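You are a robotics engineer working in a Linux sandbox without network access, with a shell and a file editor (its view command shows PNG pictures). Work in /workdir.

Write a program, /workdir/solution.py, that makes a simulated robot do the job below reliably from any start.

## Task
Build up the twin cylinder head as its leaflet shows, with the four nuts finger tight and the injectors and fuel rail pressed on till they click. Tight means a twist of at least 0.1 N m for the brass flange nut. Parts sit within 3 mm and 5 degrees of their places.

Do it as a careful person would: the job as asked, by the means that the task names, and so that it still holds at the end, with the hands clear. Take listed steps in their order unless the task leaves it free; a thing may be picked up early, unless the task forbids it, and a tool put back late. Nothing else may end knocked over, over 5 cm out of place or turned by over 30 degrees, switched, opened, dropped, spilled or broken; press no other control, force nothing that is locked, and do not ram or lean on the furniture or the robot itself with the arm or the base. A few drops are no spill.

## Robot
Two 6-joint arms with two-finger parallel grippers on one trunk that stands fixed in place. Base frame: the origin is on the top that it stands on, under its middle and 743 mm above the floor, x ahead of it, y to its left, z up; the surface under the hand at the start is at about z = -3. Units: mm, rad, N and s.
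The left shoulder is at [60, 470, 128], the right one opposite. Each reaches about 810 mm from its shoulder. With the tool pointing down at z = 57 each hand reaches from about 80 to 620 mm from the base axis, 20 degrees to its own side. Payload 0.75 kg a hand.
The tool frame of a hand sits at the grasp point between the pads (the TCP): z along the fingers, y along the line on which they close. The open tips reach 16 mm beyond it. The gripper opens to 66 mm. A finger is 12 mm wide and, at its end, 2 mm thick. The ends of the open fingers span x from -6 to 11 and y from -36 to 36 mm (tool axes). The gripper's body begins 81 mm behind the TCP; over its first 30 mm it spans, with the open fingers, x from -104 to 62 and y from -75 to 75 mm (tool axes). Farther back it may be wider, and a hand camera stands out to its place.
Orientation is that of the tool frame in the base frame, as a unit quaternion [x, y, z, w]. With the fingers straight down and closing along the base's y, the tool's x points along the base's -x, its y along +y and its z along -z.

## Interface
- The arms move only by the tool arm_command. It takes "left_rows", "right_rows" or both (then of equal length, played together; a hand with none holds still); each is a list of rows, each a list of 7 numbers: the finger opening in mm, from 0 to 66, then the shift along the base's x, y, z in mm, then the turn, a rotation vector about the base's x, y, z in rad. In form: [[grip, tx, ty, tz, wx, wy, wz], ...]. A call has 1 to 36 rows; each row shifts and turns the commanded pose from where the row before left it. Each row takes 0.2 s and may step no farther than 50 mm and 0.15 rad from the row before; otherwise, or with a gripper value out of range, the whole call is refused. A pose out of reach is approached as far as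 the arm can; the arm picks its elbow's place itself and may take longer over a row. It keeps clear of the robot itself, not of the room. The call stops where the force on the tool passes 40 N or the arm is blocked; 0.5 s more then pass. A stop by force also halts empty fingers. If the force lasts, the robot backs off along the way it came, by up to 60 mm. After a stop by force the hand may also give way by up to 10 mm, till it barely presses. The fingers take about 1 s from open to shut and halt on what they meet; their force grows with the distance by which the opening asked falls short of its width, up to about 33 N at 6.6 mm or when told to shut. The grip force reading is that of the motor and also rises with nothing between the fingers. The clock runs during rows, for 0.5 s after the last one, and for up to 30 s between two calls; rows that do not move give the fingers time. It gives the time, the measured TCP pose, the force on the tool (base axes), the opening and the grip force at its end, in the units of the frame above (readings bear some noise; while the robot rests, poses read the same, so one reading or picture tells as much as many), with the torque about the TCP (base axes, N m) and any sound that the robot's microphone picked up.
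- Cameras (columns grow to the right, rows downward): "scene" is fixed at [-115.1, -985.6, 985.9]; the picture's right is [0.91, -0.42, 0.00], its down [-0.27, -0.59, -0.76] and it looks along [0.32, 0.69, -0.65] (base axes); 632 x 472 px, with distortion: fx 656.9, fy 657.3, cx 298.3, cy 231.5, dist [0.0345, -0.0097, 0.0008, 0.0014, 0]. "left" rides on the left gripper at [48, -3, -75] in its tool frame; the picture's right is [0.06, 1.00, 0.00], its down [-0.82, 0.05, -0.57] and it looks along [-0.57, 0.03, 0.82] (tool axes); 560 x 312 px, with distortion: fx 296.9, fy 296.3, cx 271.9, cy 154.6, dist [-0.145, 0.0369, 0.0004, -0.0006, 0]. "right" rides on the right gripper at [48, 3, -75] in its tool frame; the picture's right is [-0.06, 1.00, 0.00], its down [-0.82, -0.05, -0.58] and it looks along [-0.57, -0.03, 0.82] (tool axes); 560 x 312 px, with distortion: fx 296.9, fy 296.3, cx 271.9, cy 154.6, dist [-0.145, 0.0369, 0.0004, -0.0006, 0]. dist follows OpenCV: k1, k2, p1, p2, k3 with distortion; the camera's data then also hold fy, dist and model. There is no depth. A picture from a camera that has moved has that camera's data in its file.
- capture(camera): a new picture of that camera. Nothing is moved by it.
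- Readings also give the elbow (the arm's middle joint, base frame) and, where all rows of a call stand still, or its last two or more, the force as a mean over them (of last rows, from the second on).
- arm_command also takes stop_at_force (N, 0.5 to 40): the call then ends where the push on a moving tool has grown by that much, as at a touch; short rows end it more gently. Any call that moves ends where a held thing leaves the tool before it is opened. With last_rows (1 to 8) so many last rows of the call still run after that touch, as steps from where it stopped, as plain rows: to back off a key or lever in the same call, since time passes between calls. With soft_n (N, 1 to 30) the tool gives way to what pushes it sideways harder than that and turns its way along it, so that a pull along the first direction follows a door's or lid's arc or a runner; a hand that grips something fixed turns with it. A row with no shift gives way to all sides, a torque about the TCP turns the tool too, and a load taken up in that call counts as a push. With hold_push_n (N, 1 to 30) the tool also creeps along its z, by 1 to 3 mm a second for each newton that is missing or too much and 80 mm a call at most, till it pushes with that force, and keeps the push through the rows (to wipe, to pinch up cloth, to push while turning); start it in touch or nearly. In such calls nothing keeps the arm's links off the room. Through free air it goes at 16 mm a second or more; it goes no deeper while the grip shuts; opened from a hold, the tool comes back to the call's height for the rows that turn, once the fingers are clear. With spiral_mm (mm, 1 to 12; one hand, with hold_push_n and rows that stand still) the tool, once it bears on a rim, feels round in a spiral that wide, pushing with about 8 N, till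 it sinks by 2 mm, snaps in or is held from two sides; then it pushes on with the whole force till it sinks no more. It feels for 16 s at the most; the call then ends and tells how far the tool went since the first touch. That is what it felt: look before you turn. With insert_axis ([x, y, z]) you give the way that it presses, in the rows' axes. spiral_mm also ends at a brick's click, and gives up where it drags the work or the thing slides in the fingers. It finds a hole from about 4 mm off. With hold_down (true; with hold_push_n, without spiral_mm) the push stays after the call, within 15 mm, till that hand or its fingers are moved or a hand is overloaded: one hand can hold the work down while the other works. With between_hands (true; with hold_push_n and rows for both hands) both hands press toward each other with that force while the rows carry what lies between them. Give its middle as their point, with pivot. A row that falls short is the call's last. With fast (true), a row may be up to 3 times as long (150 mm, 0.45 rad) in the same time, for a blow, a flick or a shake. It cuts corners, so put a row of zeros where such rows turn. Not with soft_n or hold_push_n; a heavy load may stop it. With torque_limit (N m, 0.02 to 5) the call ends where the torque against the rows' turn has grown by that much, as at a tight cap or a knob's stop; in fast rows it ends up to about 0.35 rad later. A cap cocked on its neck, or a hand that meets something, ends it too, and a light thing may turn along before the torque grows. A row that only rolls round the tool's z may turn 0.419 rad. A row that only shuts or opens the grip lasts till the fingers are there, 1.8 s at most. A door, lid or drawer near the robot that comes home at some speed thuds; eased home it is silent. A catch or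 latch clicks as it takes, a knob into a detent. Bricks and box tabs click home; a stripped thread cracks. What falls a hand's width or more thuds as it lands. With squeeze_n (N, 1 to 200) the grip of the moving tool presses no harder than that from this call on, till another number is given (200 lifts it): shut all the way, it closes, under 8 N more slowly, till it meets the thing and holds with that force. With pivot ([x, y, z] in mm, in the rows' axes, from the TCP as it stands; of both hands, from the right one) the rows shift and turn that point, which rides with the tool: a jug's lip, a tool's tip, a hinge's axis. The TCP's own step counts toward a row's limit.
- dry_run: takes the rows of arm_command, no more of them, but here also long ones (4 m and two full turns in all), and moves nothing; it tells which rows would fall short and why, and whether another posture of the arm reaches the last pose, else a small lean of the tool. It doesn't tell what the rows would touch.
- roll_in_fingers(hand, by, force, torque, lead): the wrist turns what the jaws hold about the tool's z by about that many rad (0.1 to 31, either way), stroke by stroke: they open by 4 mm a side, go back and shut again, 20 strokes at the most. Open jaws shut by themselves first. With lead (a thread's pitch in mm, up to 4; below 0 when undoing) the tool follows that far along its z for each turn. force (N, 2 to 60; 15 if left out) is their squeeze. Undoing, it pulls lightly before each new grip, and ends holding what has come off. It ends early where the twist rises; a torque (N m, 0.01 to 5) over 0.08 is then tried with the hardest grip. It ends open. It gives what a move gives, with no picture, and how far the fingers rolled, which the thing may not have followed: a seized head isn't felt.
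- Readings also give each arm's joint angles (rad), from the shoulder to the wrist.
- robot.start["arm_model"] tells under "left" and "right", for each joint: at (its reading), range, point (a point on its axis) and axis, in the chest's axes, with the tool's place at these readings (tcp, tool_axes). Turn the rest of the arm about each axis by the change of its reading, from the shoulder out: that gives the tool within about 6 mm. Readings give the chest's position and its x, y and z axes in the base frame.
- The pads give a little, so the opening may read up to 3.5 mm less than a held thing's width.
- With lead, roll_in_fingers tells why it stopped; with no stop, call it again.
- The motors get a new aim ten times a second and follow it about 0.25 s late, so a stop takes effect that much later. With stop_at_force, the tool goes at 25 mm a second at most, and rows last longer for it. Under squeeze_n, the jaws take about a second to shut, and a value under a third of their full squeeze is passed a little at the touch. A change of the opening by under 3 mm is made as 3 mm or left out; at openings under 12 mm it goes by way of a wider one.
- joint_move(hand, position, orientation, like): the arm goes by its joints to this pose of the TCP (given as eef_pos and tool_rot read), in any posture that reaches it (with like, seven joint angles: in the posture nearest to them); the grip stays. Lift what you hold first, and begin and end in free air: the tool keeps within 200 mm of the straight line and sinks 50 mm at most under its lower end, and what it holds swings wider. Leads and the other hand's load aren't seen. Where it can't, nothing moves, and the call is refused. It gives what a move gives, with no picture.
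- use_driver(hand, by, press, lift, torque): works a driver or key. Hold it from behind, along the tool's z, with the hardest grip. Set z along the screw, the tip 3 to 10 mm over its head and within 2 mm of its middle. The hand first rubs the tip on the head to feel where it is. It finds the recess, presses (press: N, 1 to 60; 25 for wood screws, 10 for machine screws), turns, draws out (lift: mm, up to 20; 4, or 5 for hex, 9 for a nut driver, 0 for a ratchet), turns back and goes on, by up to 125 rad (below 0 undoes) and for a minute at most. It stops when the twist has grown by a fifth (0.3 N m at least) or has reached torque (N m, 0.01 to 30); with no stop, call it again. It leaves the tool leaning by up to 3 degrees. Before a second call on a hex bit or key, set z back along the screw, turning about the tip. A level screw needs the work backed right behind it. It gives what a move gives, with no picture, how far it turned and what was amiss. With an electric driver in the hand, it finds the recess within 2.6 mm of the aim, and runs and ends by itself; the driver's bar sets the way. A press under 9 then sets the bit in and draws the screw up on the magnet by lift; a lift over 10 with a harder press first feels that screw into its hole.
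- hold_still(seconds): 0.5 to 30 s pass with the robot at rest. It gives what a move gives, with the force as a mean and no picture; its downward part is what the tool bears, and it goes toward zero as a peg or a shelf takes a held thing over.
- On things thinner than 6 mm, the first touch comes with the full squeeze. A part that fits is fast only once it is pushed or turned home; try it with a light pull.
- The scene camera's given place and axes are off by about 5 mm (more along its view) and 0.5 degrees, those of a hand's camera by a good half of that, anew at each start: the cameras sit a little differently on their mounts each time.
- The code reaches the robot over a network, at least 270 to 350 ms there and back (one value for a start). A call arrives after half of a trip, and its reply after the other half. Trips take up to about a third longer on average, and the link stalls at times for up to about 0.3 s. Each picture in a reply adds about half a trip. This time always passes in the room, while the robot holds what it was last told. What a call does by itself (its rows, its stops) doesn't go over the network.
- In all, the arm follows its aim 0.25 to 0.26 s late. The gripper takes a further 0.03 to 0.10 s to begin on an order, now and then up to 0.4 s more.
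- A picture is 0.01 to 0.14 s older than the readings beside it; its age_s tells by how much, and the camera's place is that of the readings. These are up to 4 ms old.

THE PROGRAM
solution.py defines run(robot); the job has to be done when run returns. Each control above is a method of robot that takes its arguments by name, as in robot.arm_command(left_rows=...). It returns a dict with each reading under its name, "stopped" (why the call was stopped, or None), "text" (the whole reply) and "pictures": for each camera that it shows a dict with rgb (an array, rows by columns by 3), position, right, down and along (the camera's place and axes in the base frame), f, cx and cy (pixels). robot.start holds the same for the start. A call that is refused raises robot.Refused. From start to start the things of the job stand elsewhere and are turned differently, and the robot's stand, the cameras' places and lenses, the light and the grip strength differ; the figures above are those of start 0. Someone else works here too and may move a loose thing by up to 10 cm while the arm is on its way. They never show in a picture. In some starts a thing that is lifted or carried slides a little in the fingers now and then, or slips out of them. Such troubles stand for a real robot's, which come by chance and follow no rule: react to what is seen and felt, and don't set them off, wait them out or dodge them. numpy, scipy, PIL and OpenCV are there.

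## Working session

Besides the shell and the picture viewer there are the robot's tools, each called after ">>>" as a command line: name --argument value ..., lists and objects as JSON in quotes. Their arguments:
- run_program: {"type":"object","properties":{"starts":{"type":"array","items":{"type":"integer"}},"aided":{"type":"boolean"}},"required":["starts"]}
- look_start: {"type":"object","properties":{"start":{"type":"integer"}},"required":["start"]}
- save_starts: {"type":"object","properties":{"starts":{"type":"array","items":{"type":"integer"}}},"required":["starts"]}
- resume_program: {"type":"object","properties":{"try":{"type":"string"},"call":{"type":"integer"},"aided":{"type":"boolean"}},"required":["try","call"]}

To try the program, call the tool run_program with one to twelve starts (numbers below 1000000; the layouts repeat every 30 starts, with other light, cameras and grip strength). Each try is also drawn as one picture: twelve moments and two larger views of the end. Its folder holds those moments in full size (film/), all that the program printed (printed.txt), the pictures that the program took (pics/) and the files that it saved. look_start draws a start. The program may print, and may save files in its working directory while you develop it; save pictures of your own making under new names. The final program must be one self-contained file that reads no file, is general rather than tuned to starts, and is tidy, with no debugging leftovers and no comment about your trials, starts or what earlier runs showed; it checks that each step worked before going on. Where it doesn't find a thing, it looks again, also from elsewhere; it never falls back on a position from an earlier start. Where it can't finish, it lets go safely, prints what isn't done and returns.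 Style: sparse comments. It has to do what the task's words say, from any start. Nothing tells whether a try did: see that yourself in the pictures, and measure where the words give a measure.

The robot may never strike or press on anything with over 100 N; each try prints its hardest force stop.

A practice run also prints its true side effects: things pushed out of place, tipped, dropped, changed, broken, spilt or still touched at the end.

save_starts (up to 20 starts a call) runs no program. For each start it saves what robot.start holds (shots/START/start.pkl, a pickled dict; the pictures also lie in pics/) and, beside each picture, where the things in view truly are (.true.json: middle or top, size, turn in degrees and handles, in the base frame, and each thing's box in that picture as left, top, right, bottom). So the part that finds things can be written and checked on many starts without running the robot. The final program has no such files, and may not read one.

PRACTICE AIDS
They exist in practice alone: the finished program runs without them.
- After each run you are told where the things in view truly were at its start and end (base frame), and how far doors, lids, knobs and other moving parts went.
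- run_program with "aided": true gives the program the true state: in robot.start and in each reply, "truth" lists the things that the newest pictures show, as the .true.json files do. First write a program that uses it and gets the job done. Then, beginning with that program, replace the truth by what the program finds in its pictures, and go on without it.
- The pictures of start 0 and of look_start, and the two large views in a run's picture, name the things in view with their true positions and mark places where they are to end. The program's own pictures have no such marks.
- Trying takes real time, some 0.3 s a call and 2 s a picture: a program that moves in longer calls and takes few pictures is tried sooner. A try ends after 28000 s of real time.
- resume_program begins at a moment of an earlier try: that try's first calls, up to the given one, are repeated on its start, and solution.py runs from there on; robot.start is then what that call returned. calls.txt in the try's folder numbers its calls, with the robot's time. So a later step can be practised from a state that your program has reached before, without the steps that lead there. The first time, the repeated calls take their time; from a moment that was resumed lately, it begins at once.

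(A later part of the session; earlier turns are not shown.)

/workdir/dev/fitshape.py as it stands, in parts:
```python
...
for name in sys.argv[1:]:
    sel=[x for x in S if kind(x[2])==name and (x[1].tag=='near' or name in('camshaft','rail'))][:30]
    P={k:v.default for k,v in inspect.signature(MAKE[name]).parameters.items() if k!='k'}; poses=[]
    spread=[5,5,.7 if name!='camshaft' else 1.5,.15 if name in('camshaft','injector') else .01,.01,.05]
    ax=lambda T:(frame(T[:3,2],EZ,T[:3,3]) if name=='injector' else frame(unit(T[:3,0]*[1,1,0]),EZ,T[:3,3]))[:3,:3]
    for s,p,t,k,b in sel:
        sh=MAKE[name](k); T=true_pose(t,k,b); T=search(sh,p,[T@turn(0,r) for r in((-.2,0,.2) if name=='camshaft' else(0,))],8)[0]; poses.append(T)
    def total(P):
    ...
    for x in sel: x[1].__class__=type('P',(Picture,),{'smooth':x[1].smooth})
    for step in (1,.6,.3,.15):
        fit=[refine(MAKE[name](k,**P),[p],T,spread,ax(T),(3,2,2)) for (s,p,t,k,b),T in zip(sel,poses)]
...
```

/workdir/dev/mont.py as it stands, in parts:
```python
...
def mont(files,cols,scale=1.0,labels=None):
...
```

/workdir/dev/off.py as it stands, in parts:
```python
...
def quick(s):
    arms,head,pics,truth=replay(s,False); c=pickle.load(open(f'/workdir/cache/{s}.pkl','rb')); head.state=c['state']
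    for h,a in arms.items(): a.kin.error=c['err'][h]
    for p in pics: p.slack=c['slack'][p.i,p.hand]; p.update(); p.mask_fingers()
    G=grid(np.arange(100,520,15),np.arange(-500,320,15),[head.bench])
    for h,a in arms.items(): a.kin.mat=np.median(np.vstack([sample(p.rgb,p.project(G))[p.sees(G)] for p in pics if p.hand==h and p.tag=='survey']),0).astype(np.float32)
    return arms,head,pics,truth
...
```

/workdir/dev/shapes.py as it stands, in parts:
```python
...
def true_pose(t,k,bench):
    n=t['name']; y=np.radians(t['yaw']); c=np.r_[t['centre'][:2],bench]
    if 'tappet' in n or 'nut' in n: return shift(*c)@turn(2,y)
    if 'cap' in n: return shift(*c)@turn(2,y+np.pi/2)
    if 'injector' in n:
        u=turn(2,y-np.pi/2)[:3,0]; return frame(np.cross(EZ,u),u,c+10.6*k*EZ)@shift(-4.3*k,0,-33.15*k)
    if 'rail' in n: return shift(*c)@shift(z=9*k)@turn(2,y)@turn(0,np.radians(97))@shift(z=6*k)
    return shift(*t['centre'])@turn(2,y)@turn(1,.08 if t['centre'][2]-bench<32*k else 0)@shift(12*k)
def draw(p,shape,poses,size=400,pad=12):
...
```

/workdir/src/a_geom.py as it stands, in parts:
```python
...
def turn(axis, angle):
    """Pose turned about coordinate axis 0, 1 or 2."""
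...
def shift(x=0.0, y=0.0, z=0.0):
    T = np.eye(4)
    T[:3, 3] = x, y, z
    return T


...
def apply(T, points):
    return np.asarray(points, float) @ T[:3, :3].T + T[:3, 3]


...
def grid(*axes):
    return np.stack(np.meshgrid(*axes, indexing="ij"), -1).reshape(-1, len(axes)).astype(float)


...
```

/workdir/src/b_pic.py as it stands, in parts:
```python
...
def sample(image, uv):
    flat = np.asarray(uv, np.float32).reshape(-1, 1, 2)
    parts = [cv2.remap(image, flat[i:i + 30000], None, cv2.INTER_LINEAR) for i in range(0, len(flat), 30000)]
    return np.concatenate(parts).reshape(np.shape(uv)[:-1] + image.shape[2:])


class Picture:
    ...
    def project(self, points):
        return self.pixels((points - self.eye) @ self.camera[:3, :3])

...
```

View /workdir/v/a.jpg

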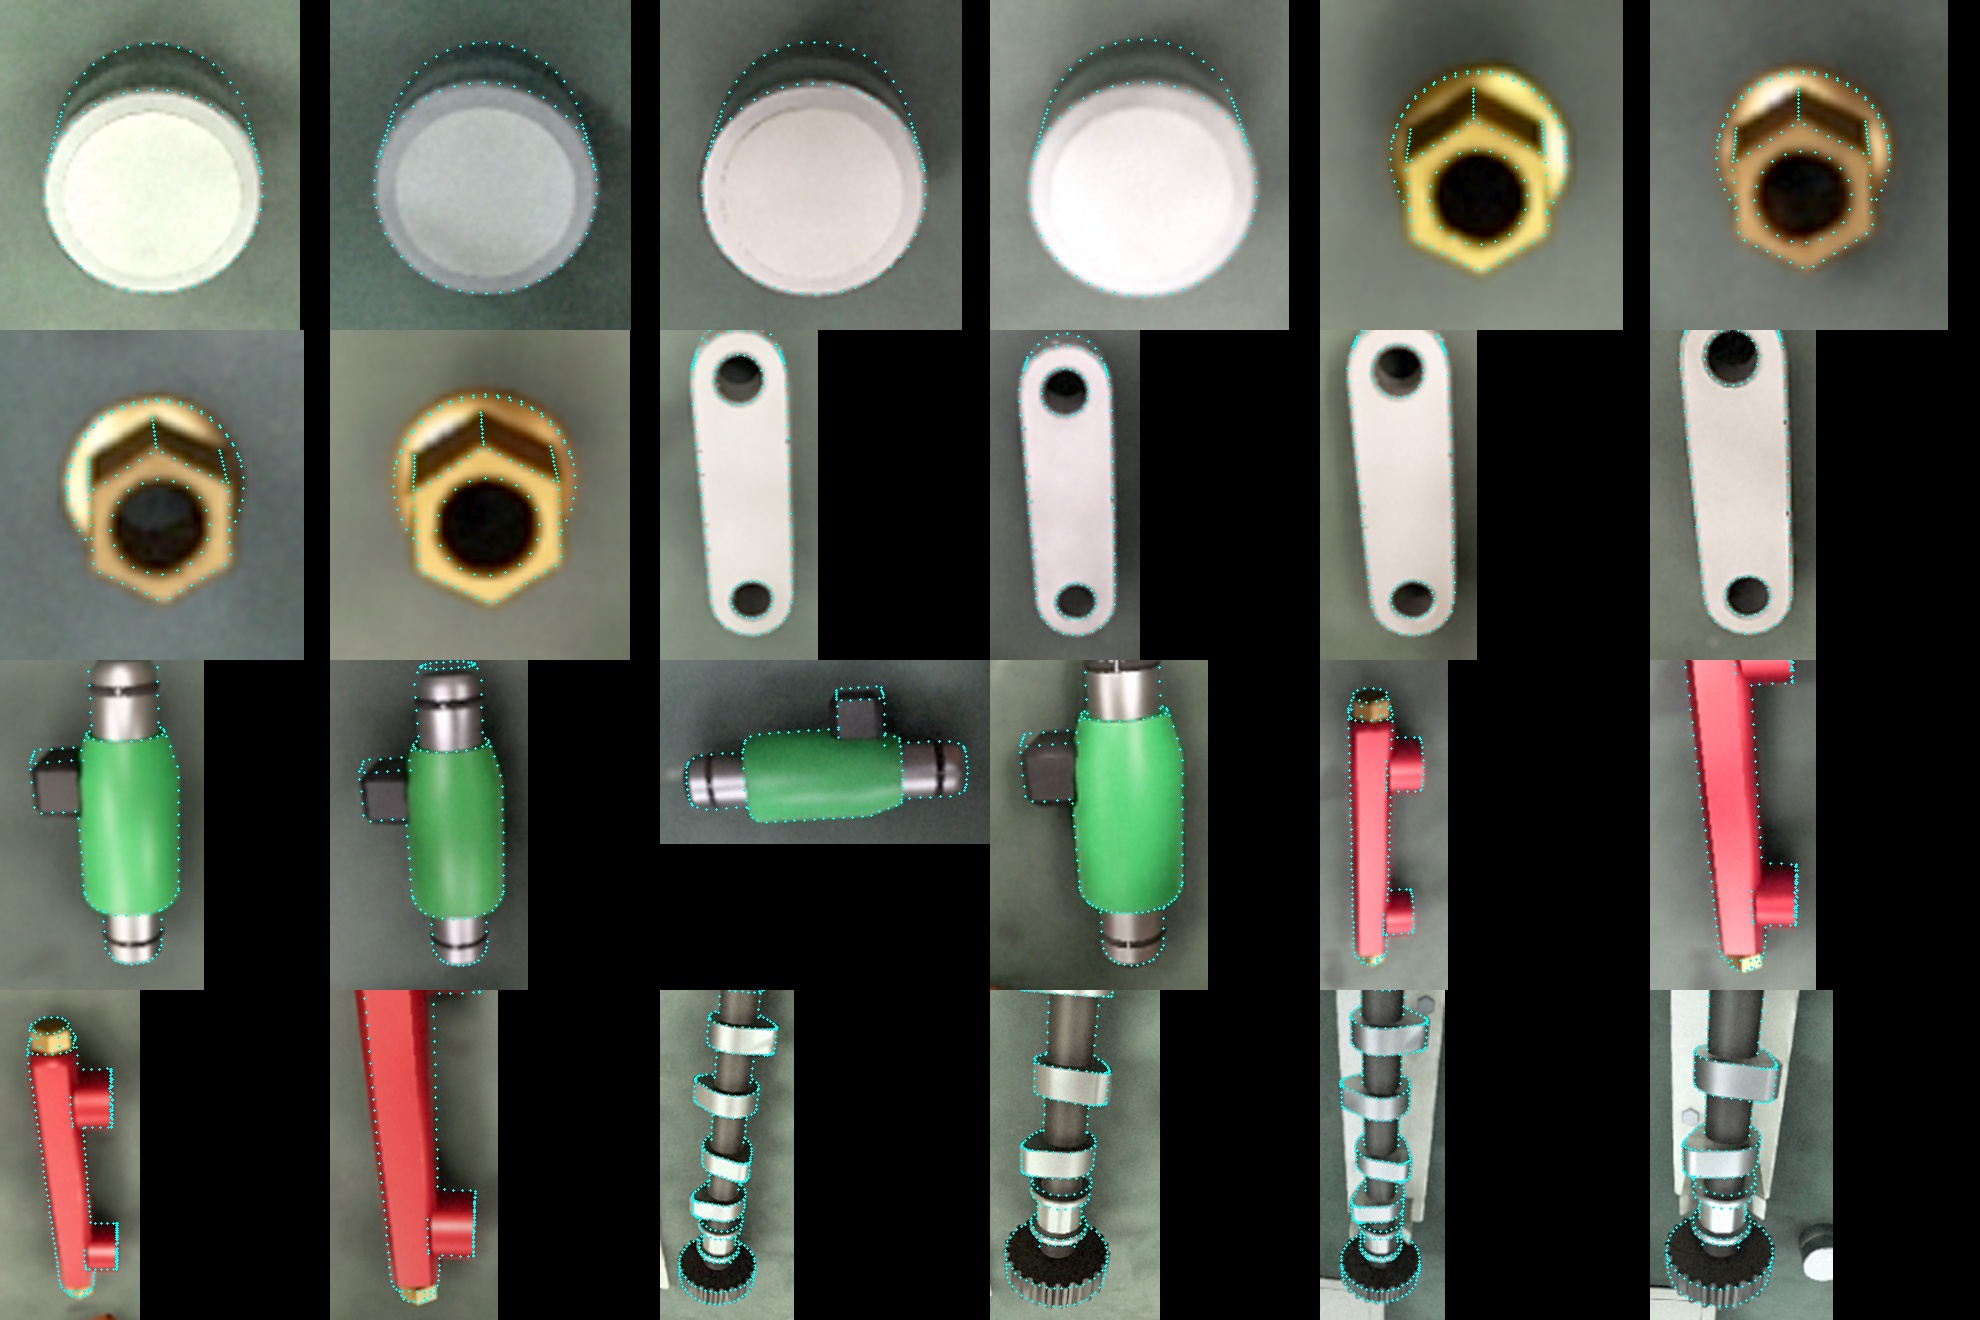

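```bash
cd /workdir/dev
sed -i 's/^def camshaft(k,.*/def camshaft(k,r=10.45,b=15.6,n=6.15,nd=16.4,w=6.85,a1=50,a2=-52,a3=85,a4=-80,x1=59.3,x2=21,j=12.3,g0=-140,g1=-125.3,gr=30.8,c0=-108.5,c1=-104.4,c2=-84.1,c3=-80,cr=15.65,e0=83,e1=108.1,e2=116):/; s/@shift(12\*k)$/@shift(17*k)/' shapes.py
sed -e "s/and (x\[1\].tag=='near' or name in('camshaft','rail'))/and x[2]['tilt']==0/; s/\.15 if name in/.005 if name in/; s/(-.2,0,.2)/(0,)/; s/for step in (1,/for step in (1.5,1,/" fitshape.py > /tmp/fs.py; PYTHONPATH=. python3 /tmp/fs.py camshaft | head -2
cat > /tmp/a.py <<'E'
from shapes import *
import time
def mat_mask(p):
    r,g,b=np.log((p.smooth+10)/(p.kin.mat+10)).transpose(2,0,1)
    a,c=cv2.blur(r-g,(3,3)),cv2.blur(b-g,(3,3))
    rough=cv2.morphologyEx(cv2.blur(g,(2,2)),cv2.MORPH_GRADIENT,np.ones((3,3)))
    m=(a>-.22)&(a<.12)&(np.abs(c)<.1)&(a+c<.17)&(g<.4)&(g>-.9)&(rough<.2)&(p.clear>0)
    return cv2.morphologyEx(m.astype(np.uint8),cv2.MORPH_OPEN,np.ones((7,7)))
ims=[];ms=[]
X,Y=np.arange(-50,850,5),np.arange(-750,750,5); Z=np.array([0,10,20,35,50,70,100,140,200,280])
for s in (5,8,21,24,13,29):
    arms,head,pics,truth=quick(s); t0=time.time()
    G=grid(X,Y,Z+head.bench).astype(np.float32); free=np.zeros(len(G),int)
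    for p in pics:
        if p.tag in('survey','cal','start'):
            m=mat_mask(p); free+=sample(m,p.project(G))
    free=free.reshape(len(X),len(Y),-1)>0; print(time.time()-t0)
    H=np.where(free.any(2),Z[free.argmax(2)],320)
    im=cv2.applyColorMap((np.sqrt(H/320)*255).astype(np.uint8),cv2.COLORMAP_TURBO); im=cv2.resize(im,None,fx=2,fy=2,interpolation=0)
    px=lambda x,y:(int((y+750)*.4),int((x+50)*.4))
    for t in truth:
        cv2.circle(im,px(*t['centre'][:2]),2,(255,255,255),-1)
        if t['size'][2]>200: cv2.polylines(im,[np.array([px(*c[:2]) for c in apply(shift(*t['centre'])@turn(2,np.radians(t['yaw'])),np.array([[1,1,0],[1,-1,0],[-1,-1,0],[-1,1,0]])*t['size']/2)])],True,(255,255,255))
    ims.append(im[::-1,::-1].copy())
    p=[p for p in pics if p.tag=='survey'][1 if s%2 else 20]; o=p.rgb[...,::-1].copy(); o[mat_mask(p)>0,0]=255; ms.append(o)
cv2.imwrite('/workdir/v/a.jpg',mont(ims+ms,3,1))
E
PYTHONPATH=. python3 /tmp/a.py
```

```text
Traceback (most recent call last):
  File "/tmp/fs.py", line 2, in <module>
    from shapes import *
  File "/workdir/dev/shapes.py", line 1, in <module>
    from off import *
  File "/workdir/dev/off.py", line 2, in <module>
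    from sol import *
  File "/workdir/dev/sol.py", line 5, in <module>
    import cv2
ModuleNotFoundError: No module named 'cv2'
Traceback (most recent call last):
  File "/tmp/a.py", line 1, in <module>
    from shapes import *
  File "/workdir/dev/shapes.py", line 1, in <module>
    from off import *
  File "/workdir/dev/off.py", line 2, in <module>
    from sol import *
  File "/workdir/dev/sol.py", line 5, in <module>
    import cv2
ModuleNotFoundError: No module named 'cv2'
```

View /workdir/v/a.jpg

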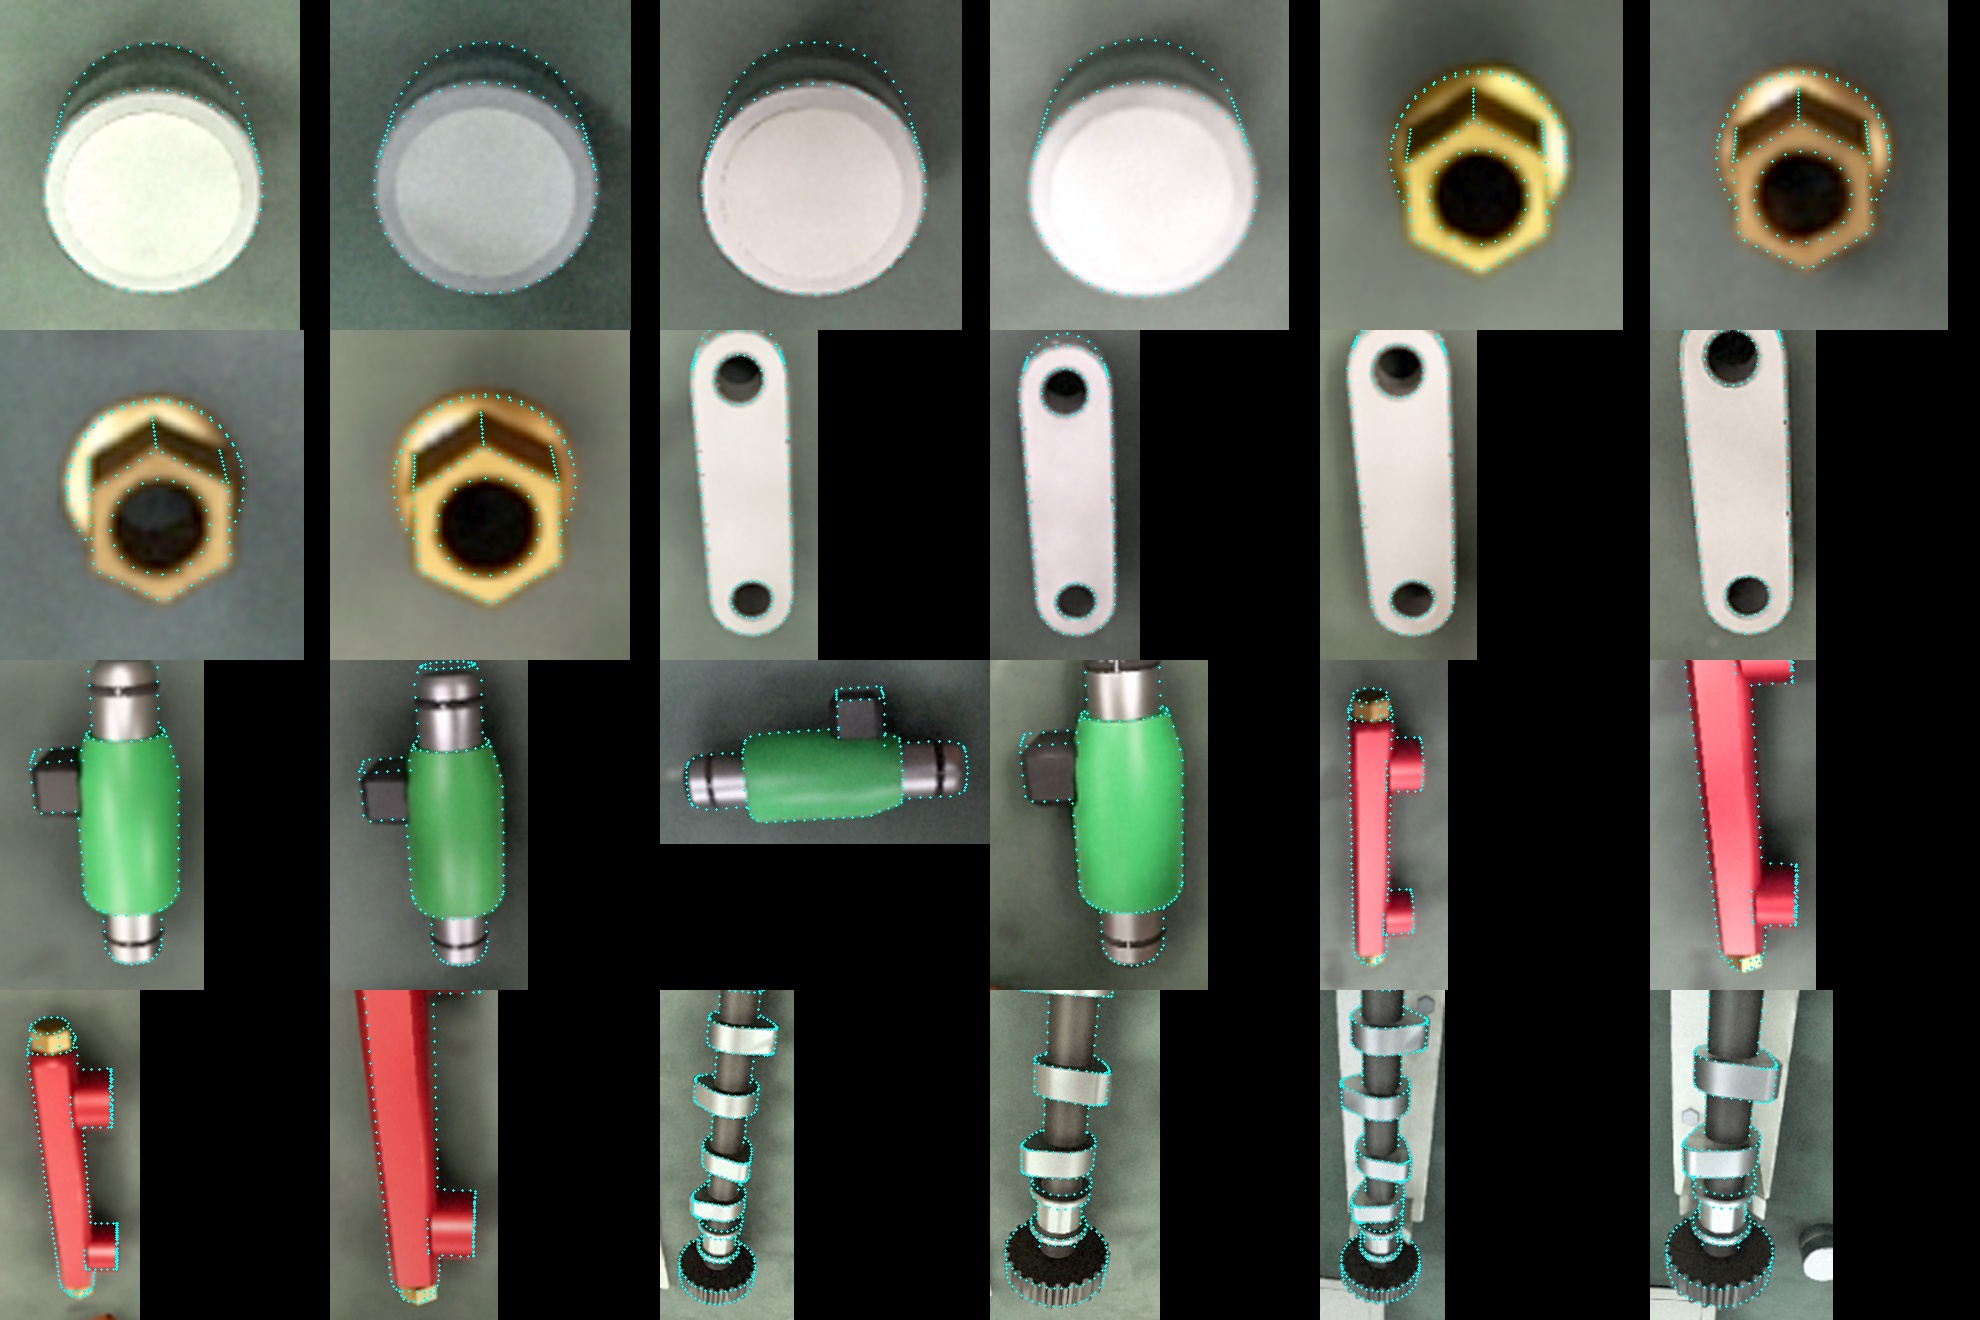

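```bash
cd /workdir && ls . src dev && wc -l src/*.py dev/*.py && cat src/a_geom.py
```

```text
.:
cache
dev
pics
runs
shots
solution.py
src
start0
v

dev:
__pycache__
base.py
build.py
cache.py
cal1.py
cal2.py
crop.py
e1.py
e2.py
e3.py
e4.py
fitshape.py
fric.py
heads.py
ikfit.py
lag.py
mont.py
off.py
setup1.py
sh.py
shapes.py
show.py
sol.py
sv.py
truth.py
wrap.py
xp.py

src:
a_geom.py
b_pic.py
c_arm.py
d_shape.py
   180 src/a_geom.py
   316 src/b_pic.py
   124 src/c_arm.py
   171 src/d_shape.py
   114 dev/base.py
     7 dev/build.py
     5 dev/cache.py
    54 dev/cal1.py
    43 dev/cal2.py
     8 dev/crop.py
    62 dev/e1.py
    13 dev/e2.py
    57 dev/e3.py
   111 dev/e4.py
    35 dev/fitshape.py
    35 dev/fric.py
     7 dev/heads.py
    48 dev/ikfit.py
    12 dev/lag.py
    15 dev/mont.py
    50 dev/off.py
    42 dev/setup1.py
     9 dev/sh.py
    47 dev/shapes.py
     6 dev/show.py
   789 dev/sol.py
    31 dev/sv.py
    10 dev/truth.py
    26 dev/wrap.py
    47 dev/xp.py
  2474 total
"""Builds up the twin cylinder head: tappets, camshaft, caps, nuts, injectors and fuel rail."""
import functools
import itertools

import cv2
import numpy as np
from scipy.spatial import ConvexHull
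from scipy.spatial.transform import Rotation

# ---------------------------------------------------------------- geometry

EX, EY, EZ = np.eye(3)


def turn(axis, angle):
    """Pose turned about coordinate axis 0, 1 or 2."""
    T = np.eye(4)
    i, j = (axis + 1) % 3, (axis + 2) % 3
    T[i, i] = T[j, j] = np.cos(angle)
    T[j, i] = np.sin(angle)
    T[i, j] = -T[j, i]
    return T


def shift(x=0.0, y=0.0, z=0.0):
    T = np.eye(4)
    T[:3, 3] = x, y, z
    return T


def spin(rotvec):
    T = np.eye(4)
    T[:3, :3] = cv2.Rodrigues(np.asarray(rotvec, float))[0]
    return T


def inv(T):
    out = np.eye(4)
    out[:3, :3] = T[:3, :3].T
    out[:3, 3] = -T[:3, 3] @ T[:3, :3]
    return out


def apply(T, points):
    return np.asarray(points, float) @ T[:3, :3].T + T[:3, 3]


def norm(v):
    return np.linalg.norm(v, axis=-1)


def unit(v):
    return v / (np.linalg.norm(v, axis=-1, keepdims=True) + 1e-12)


def between(A, B):
    """Shift and rotation vector, in base axes, that lead from pose A to pose B."""
    return np.r_[B[:3, 3] - A[:3, 3], Rotation.from_matrix(B[:3, :3] @ A[:3, :3].T).as_rotvec()]


def moved(T, step):
    out = spin(step[3:]) @ T
    out[:3, 3] = T[:3, 3] + step[:3]
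    return out


def ring(radius, count, z=0.0):
    a = np.arange(count) * 2 * np.pi / count
    return np.c_[radius * np.cos(a), radius * np.sin(a), np.full(count, z)]


def grid(*axes):
    return np.stack(np.meshgrid(*axes, indexing="ij"), -1).reshape(-1, len(axes)).astype(float)


DOWN = turn(1, np.pi)

# ---------------------------------------------------------------- kinematics

SIDE = {"left": -1.0, "right": 1.0}
UPPER_ARM, ELBOW_OFFSET, FOREARM, HAND = 300.0, 59.55, 300.0, 199.8
JOINT_LOW = np.array([-2.0, -1.3, 0.45, -2.9, 0.25, -3.0])
JOINT_HIGH = np.array([2.0, 1.19, 2.75, 2.9, 2.16, 3.0])
JOINT_MID = np.array([0.8, 0.4, 1.1, 0.0, 1.6, 0.0])
TIP_X, TIP_Z, OPEN = 3.0, 16.0, 66.0


class Kinematics:
    """One arm: the model that its readings follow, and the true one as far as it is calibrated."""

    def __init__(self, hand, chest, mount):
        self.side = SIDE[hand]
        self.shoulder = np.array([60.0, -470.0 * self.side, chest[2]])
        self.mount = mount
        self.mat = np.float32([95, 105, 90])  # the mat's colour to this arm's camera
        x, y, z = self.shoulder
        # kind (shift, turn, joint), axis, nominal value or joint number, spread of its error
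        self.chain = [
            ("s", 0, x, 1.0), ("s", 1, y, 1.0), ("s", 2, z, 1.0), ("t", 0, 0, .004), ("t", 1, 0, .004),
            ("j", 2, 0, .04), ("t", 0, 0, .004),
            ("j", 1, 1, .015), ("s", 0, ELBOW_OFFSET, 0.5), ("s", 1, 0, 0.5), ("s", 2, UPPER_ARM, 0.7),
            ("t", 0, 0, .003), ("t", 2, 0, .003),
            ("j", 1, 2, .015), ("t", 0, 0, .003), ("s", 2, FOREARM, 0.7),
            ("j", 2, 3, .04), ("t", 0, 0, .004),
            ("j", 1, 4, .04), ("t", 0, 0, .005), ("s", 0, 0, 0.3), ("s", 1, 0, 0.3), ("s", 2, HAND, 1.0),
            ("j", 2, 5, .04)]
        self.tool_at = len(self.chain)
        self.chain += [("s", a, 0, 2.0) for a in range(3)] + [("t", a, 0, .004) for a in range(3)]
        # After the chain's errors come each joint's gain error and its sag under gravity.
        self.spread = np.r_[[c[3] for c in self.chain], [.004] * 6, [1e-5, .006, .005, .001, .0015, 1e-5]]
        self.error = np.zeros(len(self.spread))
        self.joint_rows = [i for i, c in enumerate(self.chain) if c[0] == "j"]

    def frames(self, q):
        """Elbow, wrist and tool as the readings have them."""
        s = self.side
        elbow = shift(*self.shoulder) @ turn(2, s * q[0]) @ turn(1, q[1]) @ shift(ELBOW_OFFSET, 0, UPPER_ARM)
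        wrist = elbow @ turn(1, q[2]) @ shift(z=FOREARM)
        return elbow, wrist, wrist @ turn(2, s * q[3]) @ turn(1, q[4]) @ turn(2, s * q[5]) @ shift(z=HAND)

    def read_pose(self, q):
        return self.frames(q)[2]

    def read_joints(self, T):
        w = T[:3, 3] - HAND * T[:3, 2] - self.shoulder
        upper, crank = np.hypot(ELBOW_OFFSET, UPPER_ARM), np.arctan2(ELBOW_OFFSET, UPPER_ARM)
        c = np.clip((w @ w - upper ** 2 - FOREARM ** 2) / (2 * upper * FOREARM), -1, 1)
        bend, heading = np.arccos(c), np.arctan2(w[1], w[0])
        lift = np.arctan2(np.hypot(w[0], w[1]), w[2]) - np.arctan2(FOREARM * np.sin(bend), upper + FOREARM * c)
        M = (turn(2, heading) @ turn(1, lift + bend)).T @ T
        s = self.side
        return np.array([s * heading, lift - crank, bend + crank, s * np.arctan2(M[1, 2], M[0, 2]),
                         np.arccos(np.clip(M[2, 2], -1, 1)), s * np.arctan2(M[2, 1], -M[2, 0])])

    def loads(self, q):
        """Each joint's load under gravity, near 1 with the arm stretched out."""
        elbow, wrist, tool = self.frames(np.r_[0, q[1:]])
        e, w = elbow[0, 3] - self.shoulder[0], wrist[0, 3] - self.shoulder[0]
        g = w + 100 * tool[0, 2]
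        pull = np.array([-tool[1, 2], tool[0, 2], 0])
        return np.array([0, (g + .6 * w + .9 * e) / 900, (g + .6 * w - 1.6 * e) / 480, self.side * wrist[:3, 2] @ pull,
                         (wrist @ turn(2, self.side * q[3]))[:3, 1] @ pull, 0])

    def true_poses(self, q, twists=False):
        """True tool and camera; on request also how the camera moves with each error."""
        n, load = len(self.chain), self.loads(q)
        true_q = q + self.error[n:n + 6] * (q - JOINT_MID) + self.error[n + 6:] * load
        T, ways, origins = np.eye(4), np.zeros((n, 3)), np.zeros((n, 3))
        for i, (kind, axis, value, _) in enumerate(self.chain):
            if i == self.tool_at:
                tool, T = T, T @ shift(*self.mount[:3, 3])
            sign = self.side if kind == "j" and axis == 2 else 1.0
            amount = sign * ((true_q[value] if kind == "j" else value) + self.error[i])
            ways[i], origins[i] = sign * T[:3, axis], T[:3, 3]
            T = shift(*(amount * ways[i])) @ T if kind == "s" else T @ turn(axis, amount)
        camera = T @ shift(*-self.mount[:3, 3]) @ self.mount
        if not twists:
            return tool, camera
        slides = np.array([[c[0] == "s"] for c in self.chain])
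        tw = np.where(slides, np.c_[ways, 0 * ways], np.c_[np.cross(origins, ways), ways])
        joints = tw[self.joint_rows]
        return tool, camera, np.vstack([tw, joints * (q - JOINT_MID)[:, None], joints * load[:, None]])

    def true_pose(self, q):
        return self.true_poses(q)[0]

    def solve(self, T, rounds=4):
        """Joint readings at which the tool truly has pose T, or None."""
        aim = T
        for _ in range(rounds):
            q = self.read_joints(aim)
            aim = T @ inv(self.true_pose(q)) @ self.read_pose(q)
        q = self.read_joints(aim)
        return q if np.all(q > JOINT_LOW) and np.all(q < JOINT_HIGH) else None

    def jacobian(self, q):
        here = self.read_pose(q)
        return np.array([between(here, self.read_pose(q + 1e-5 * e)) for e in np.eye(6)]).T / 1e-5
```

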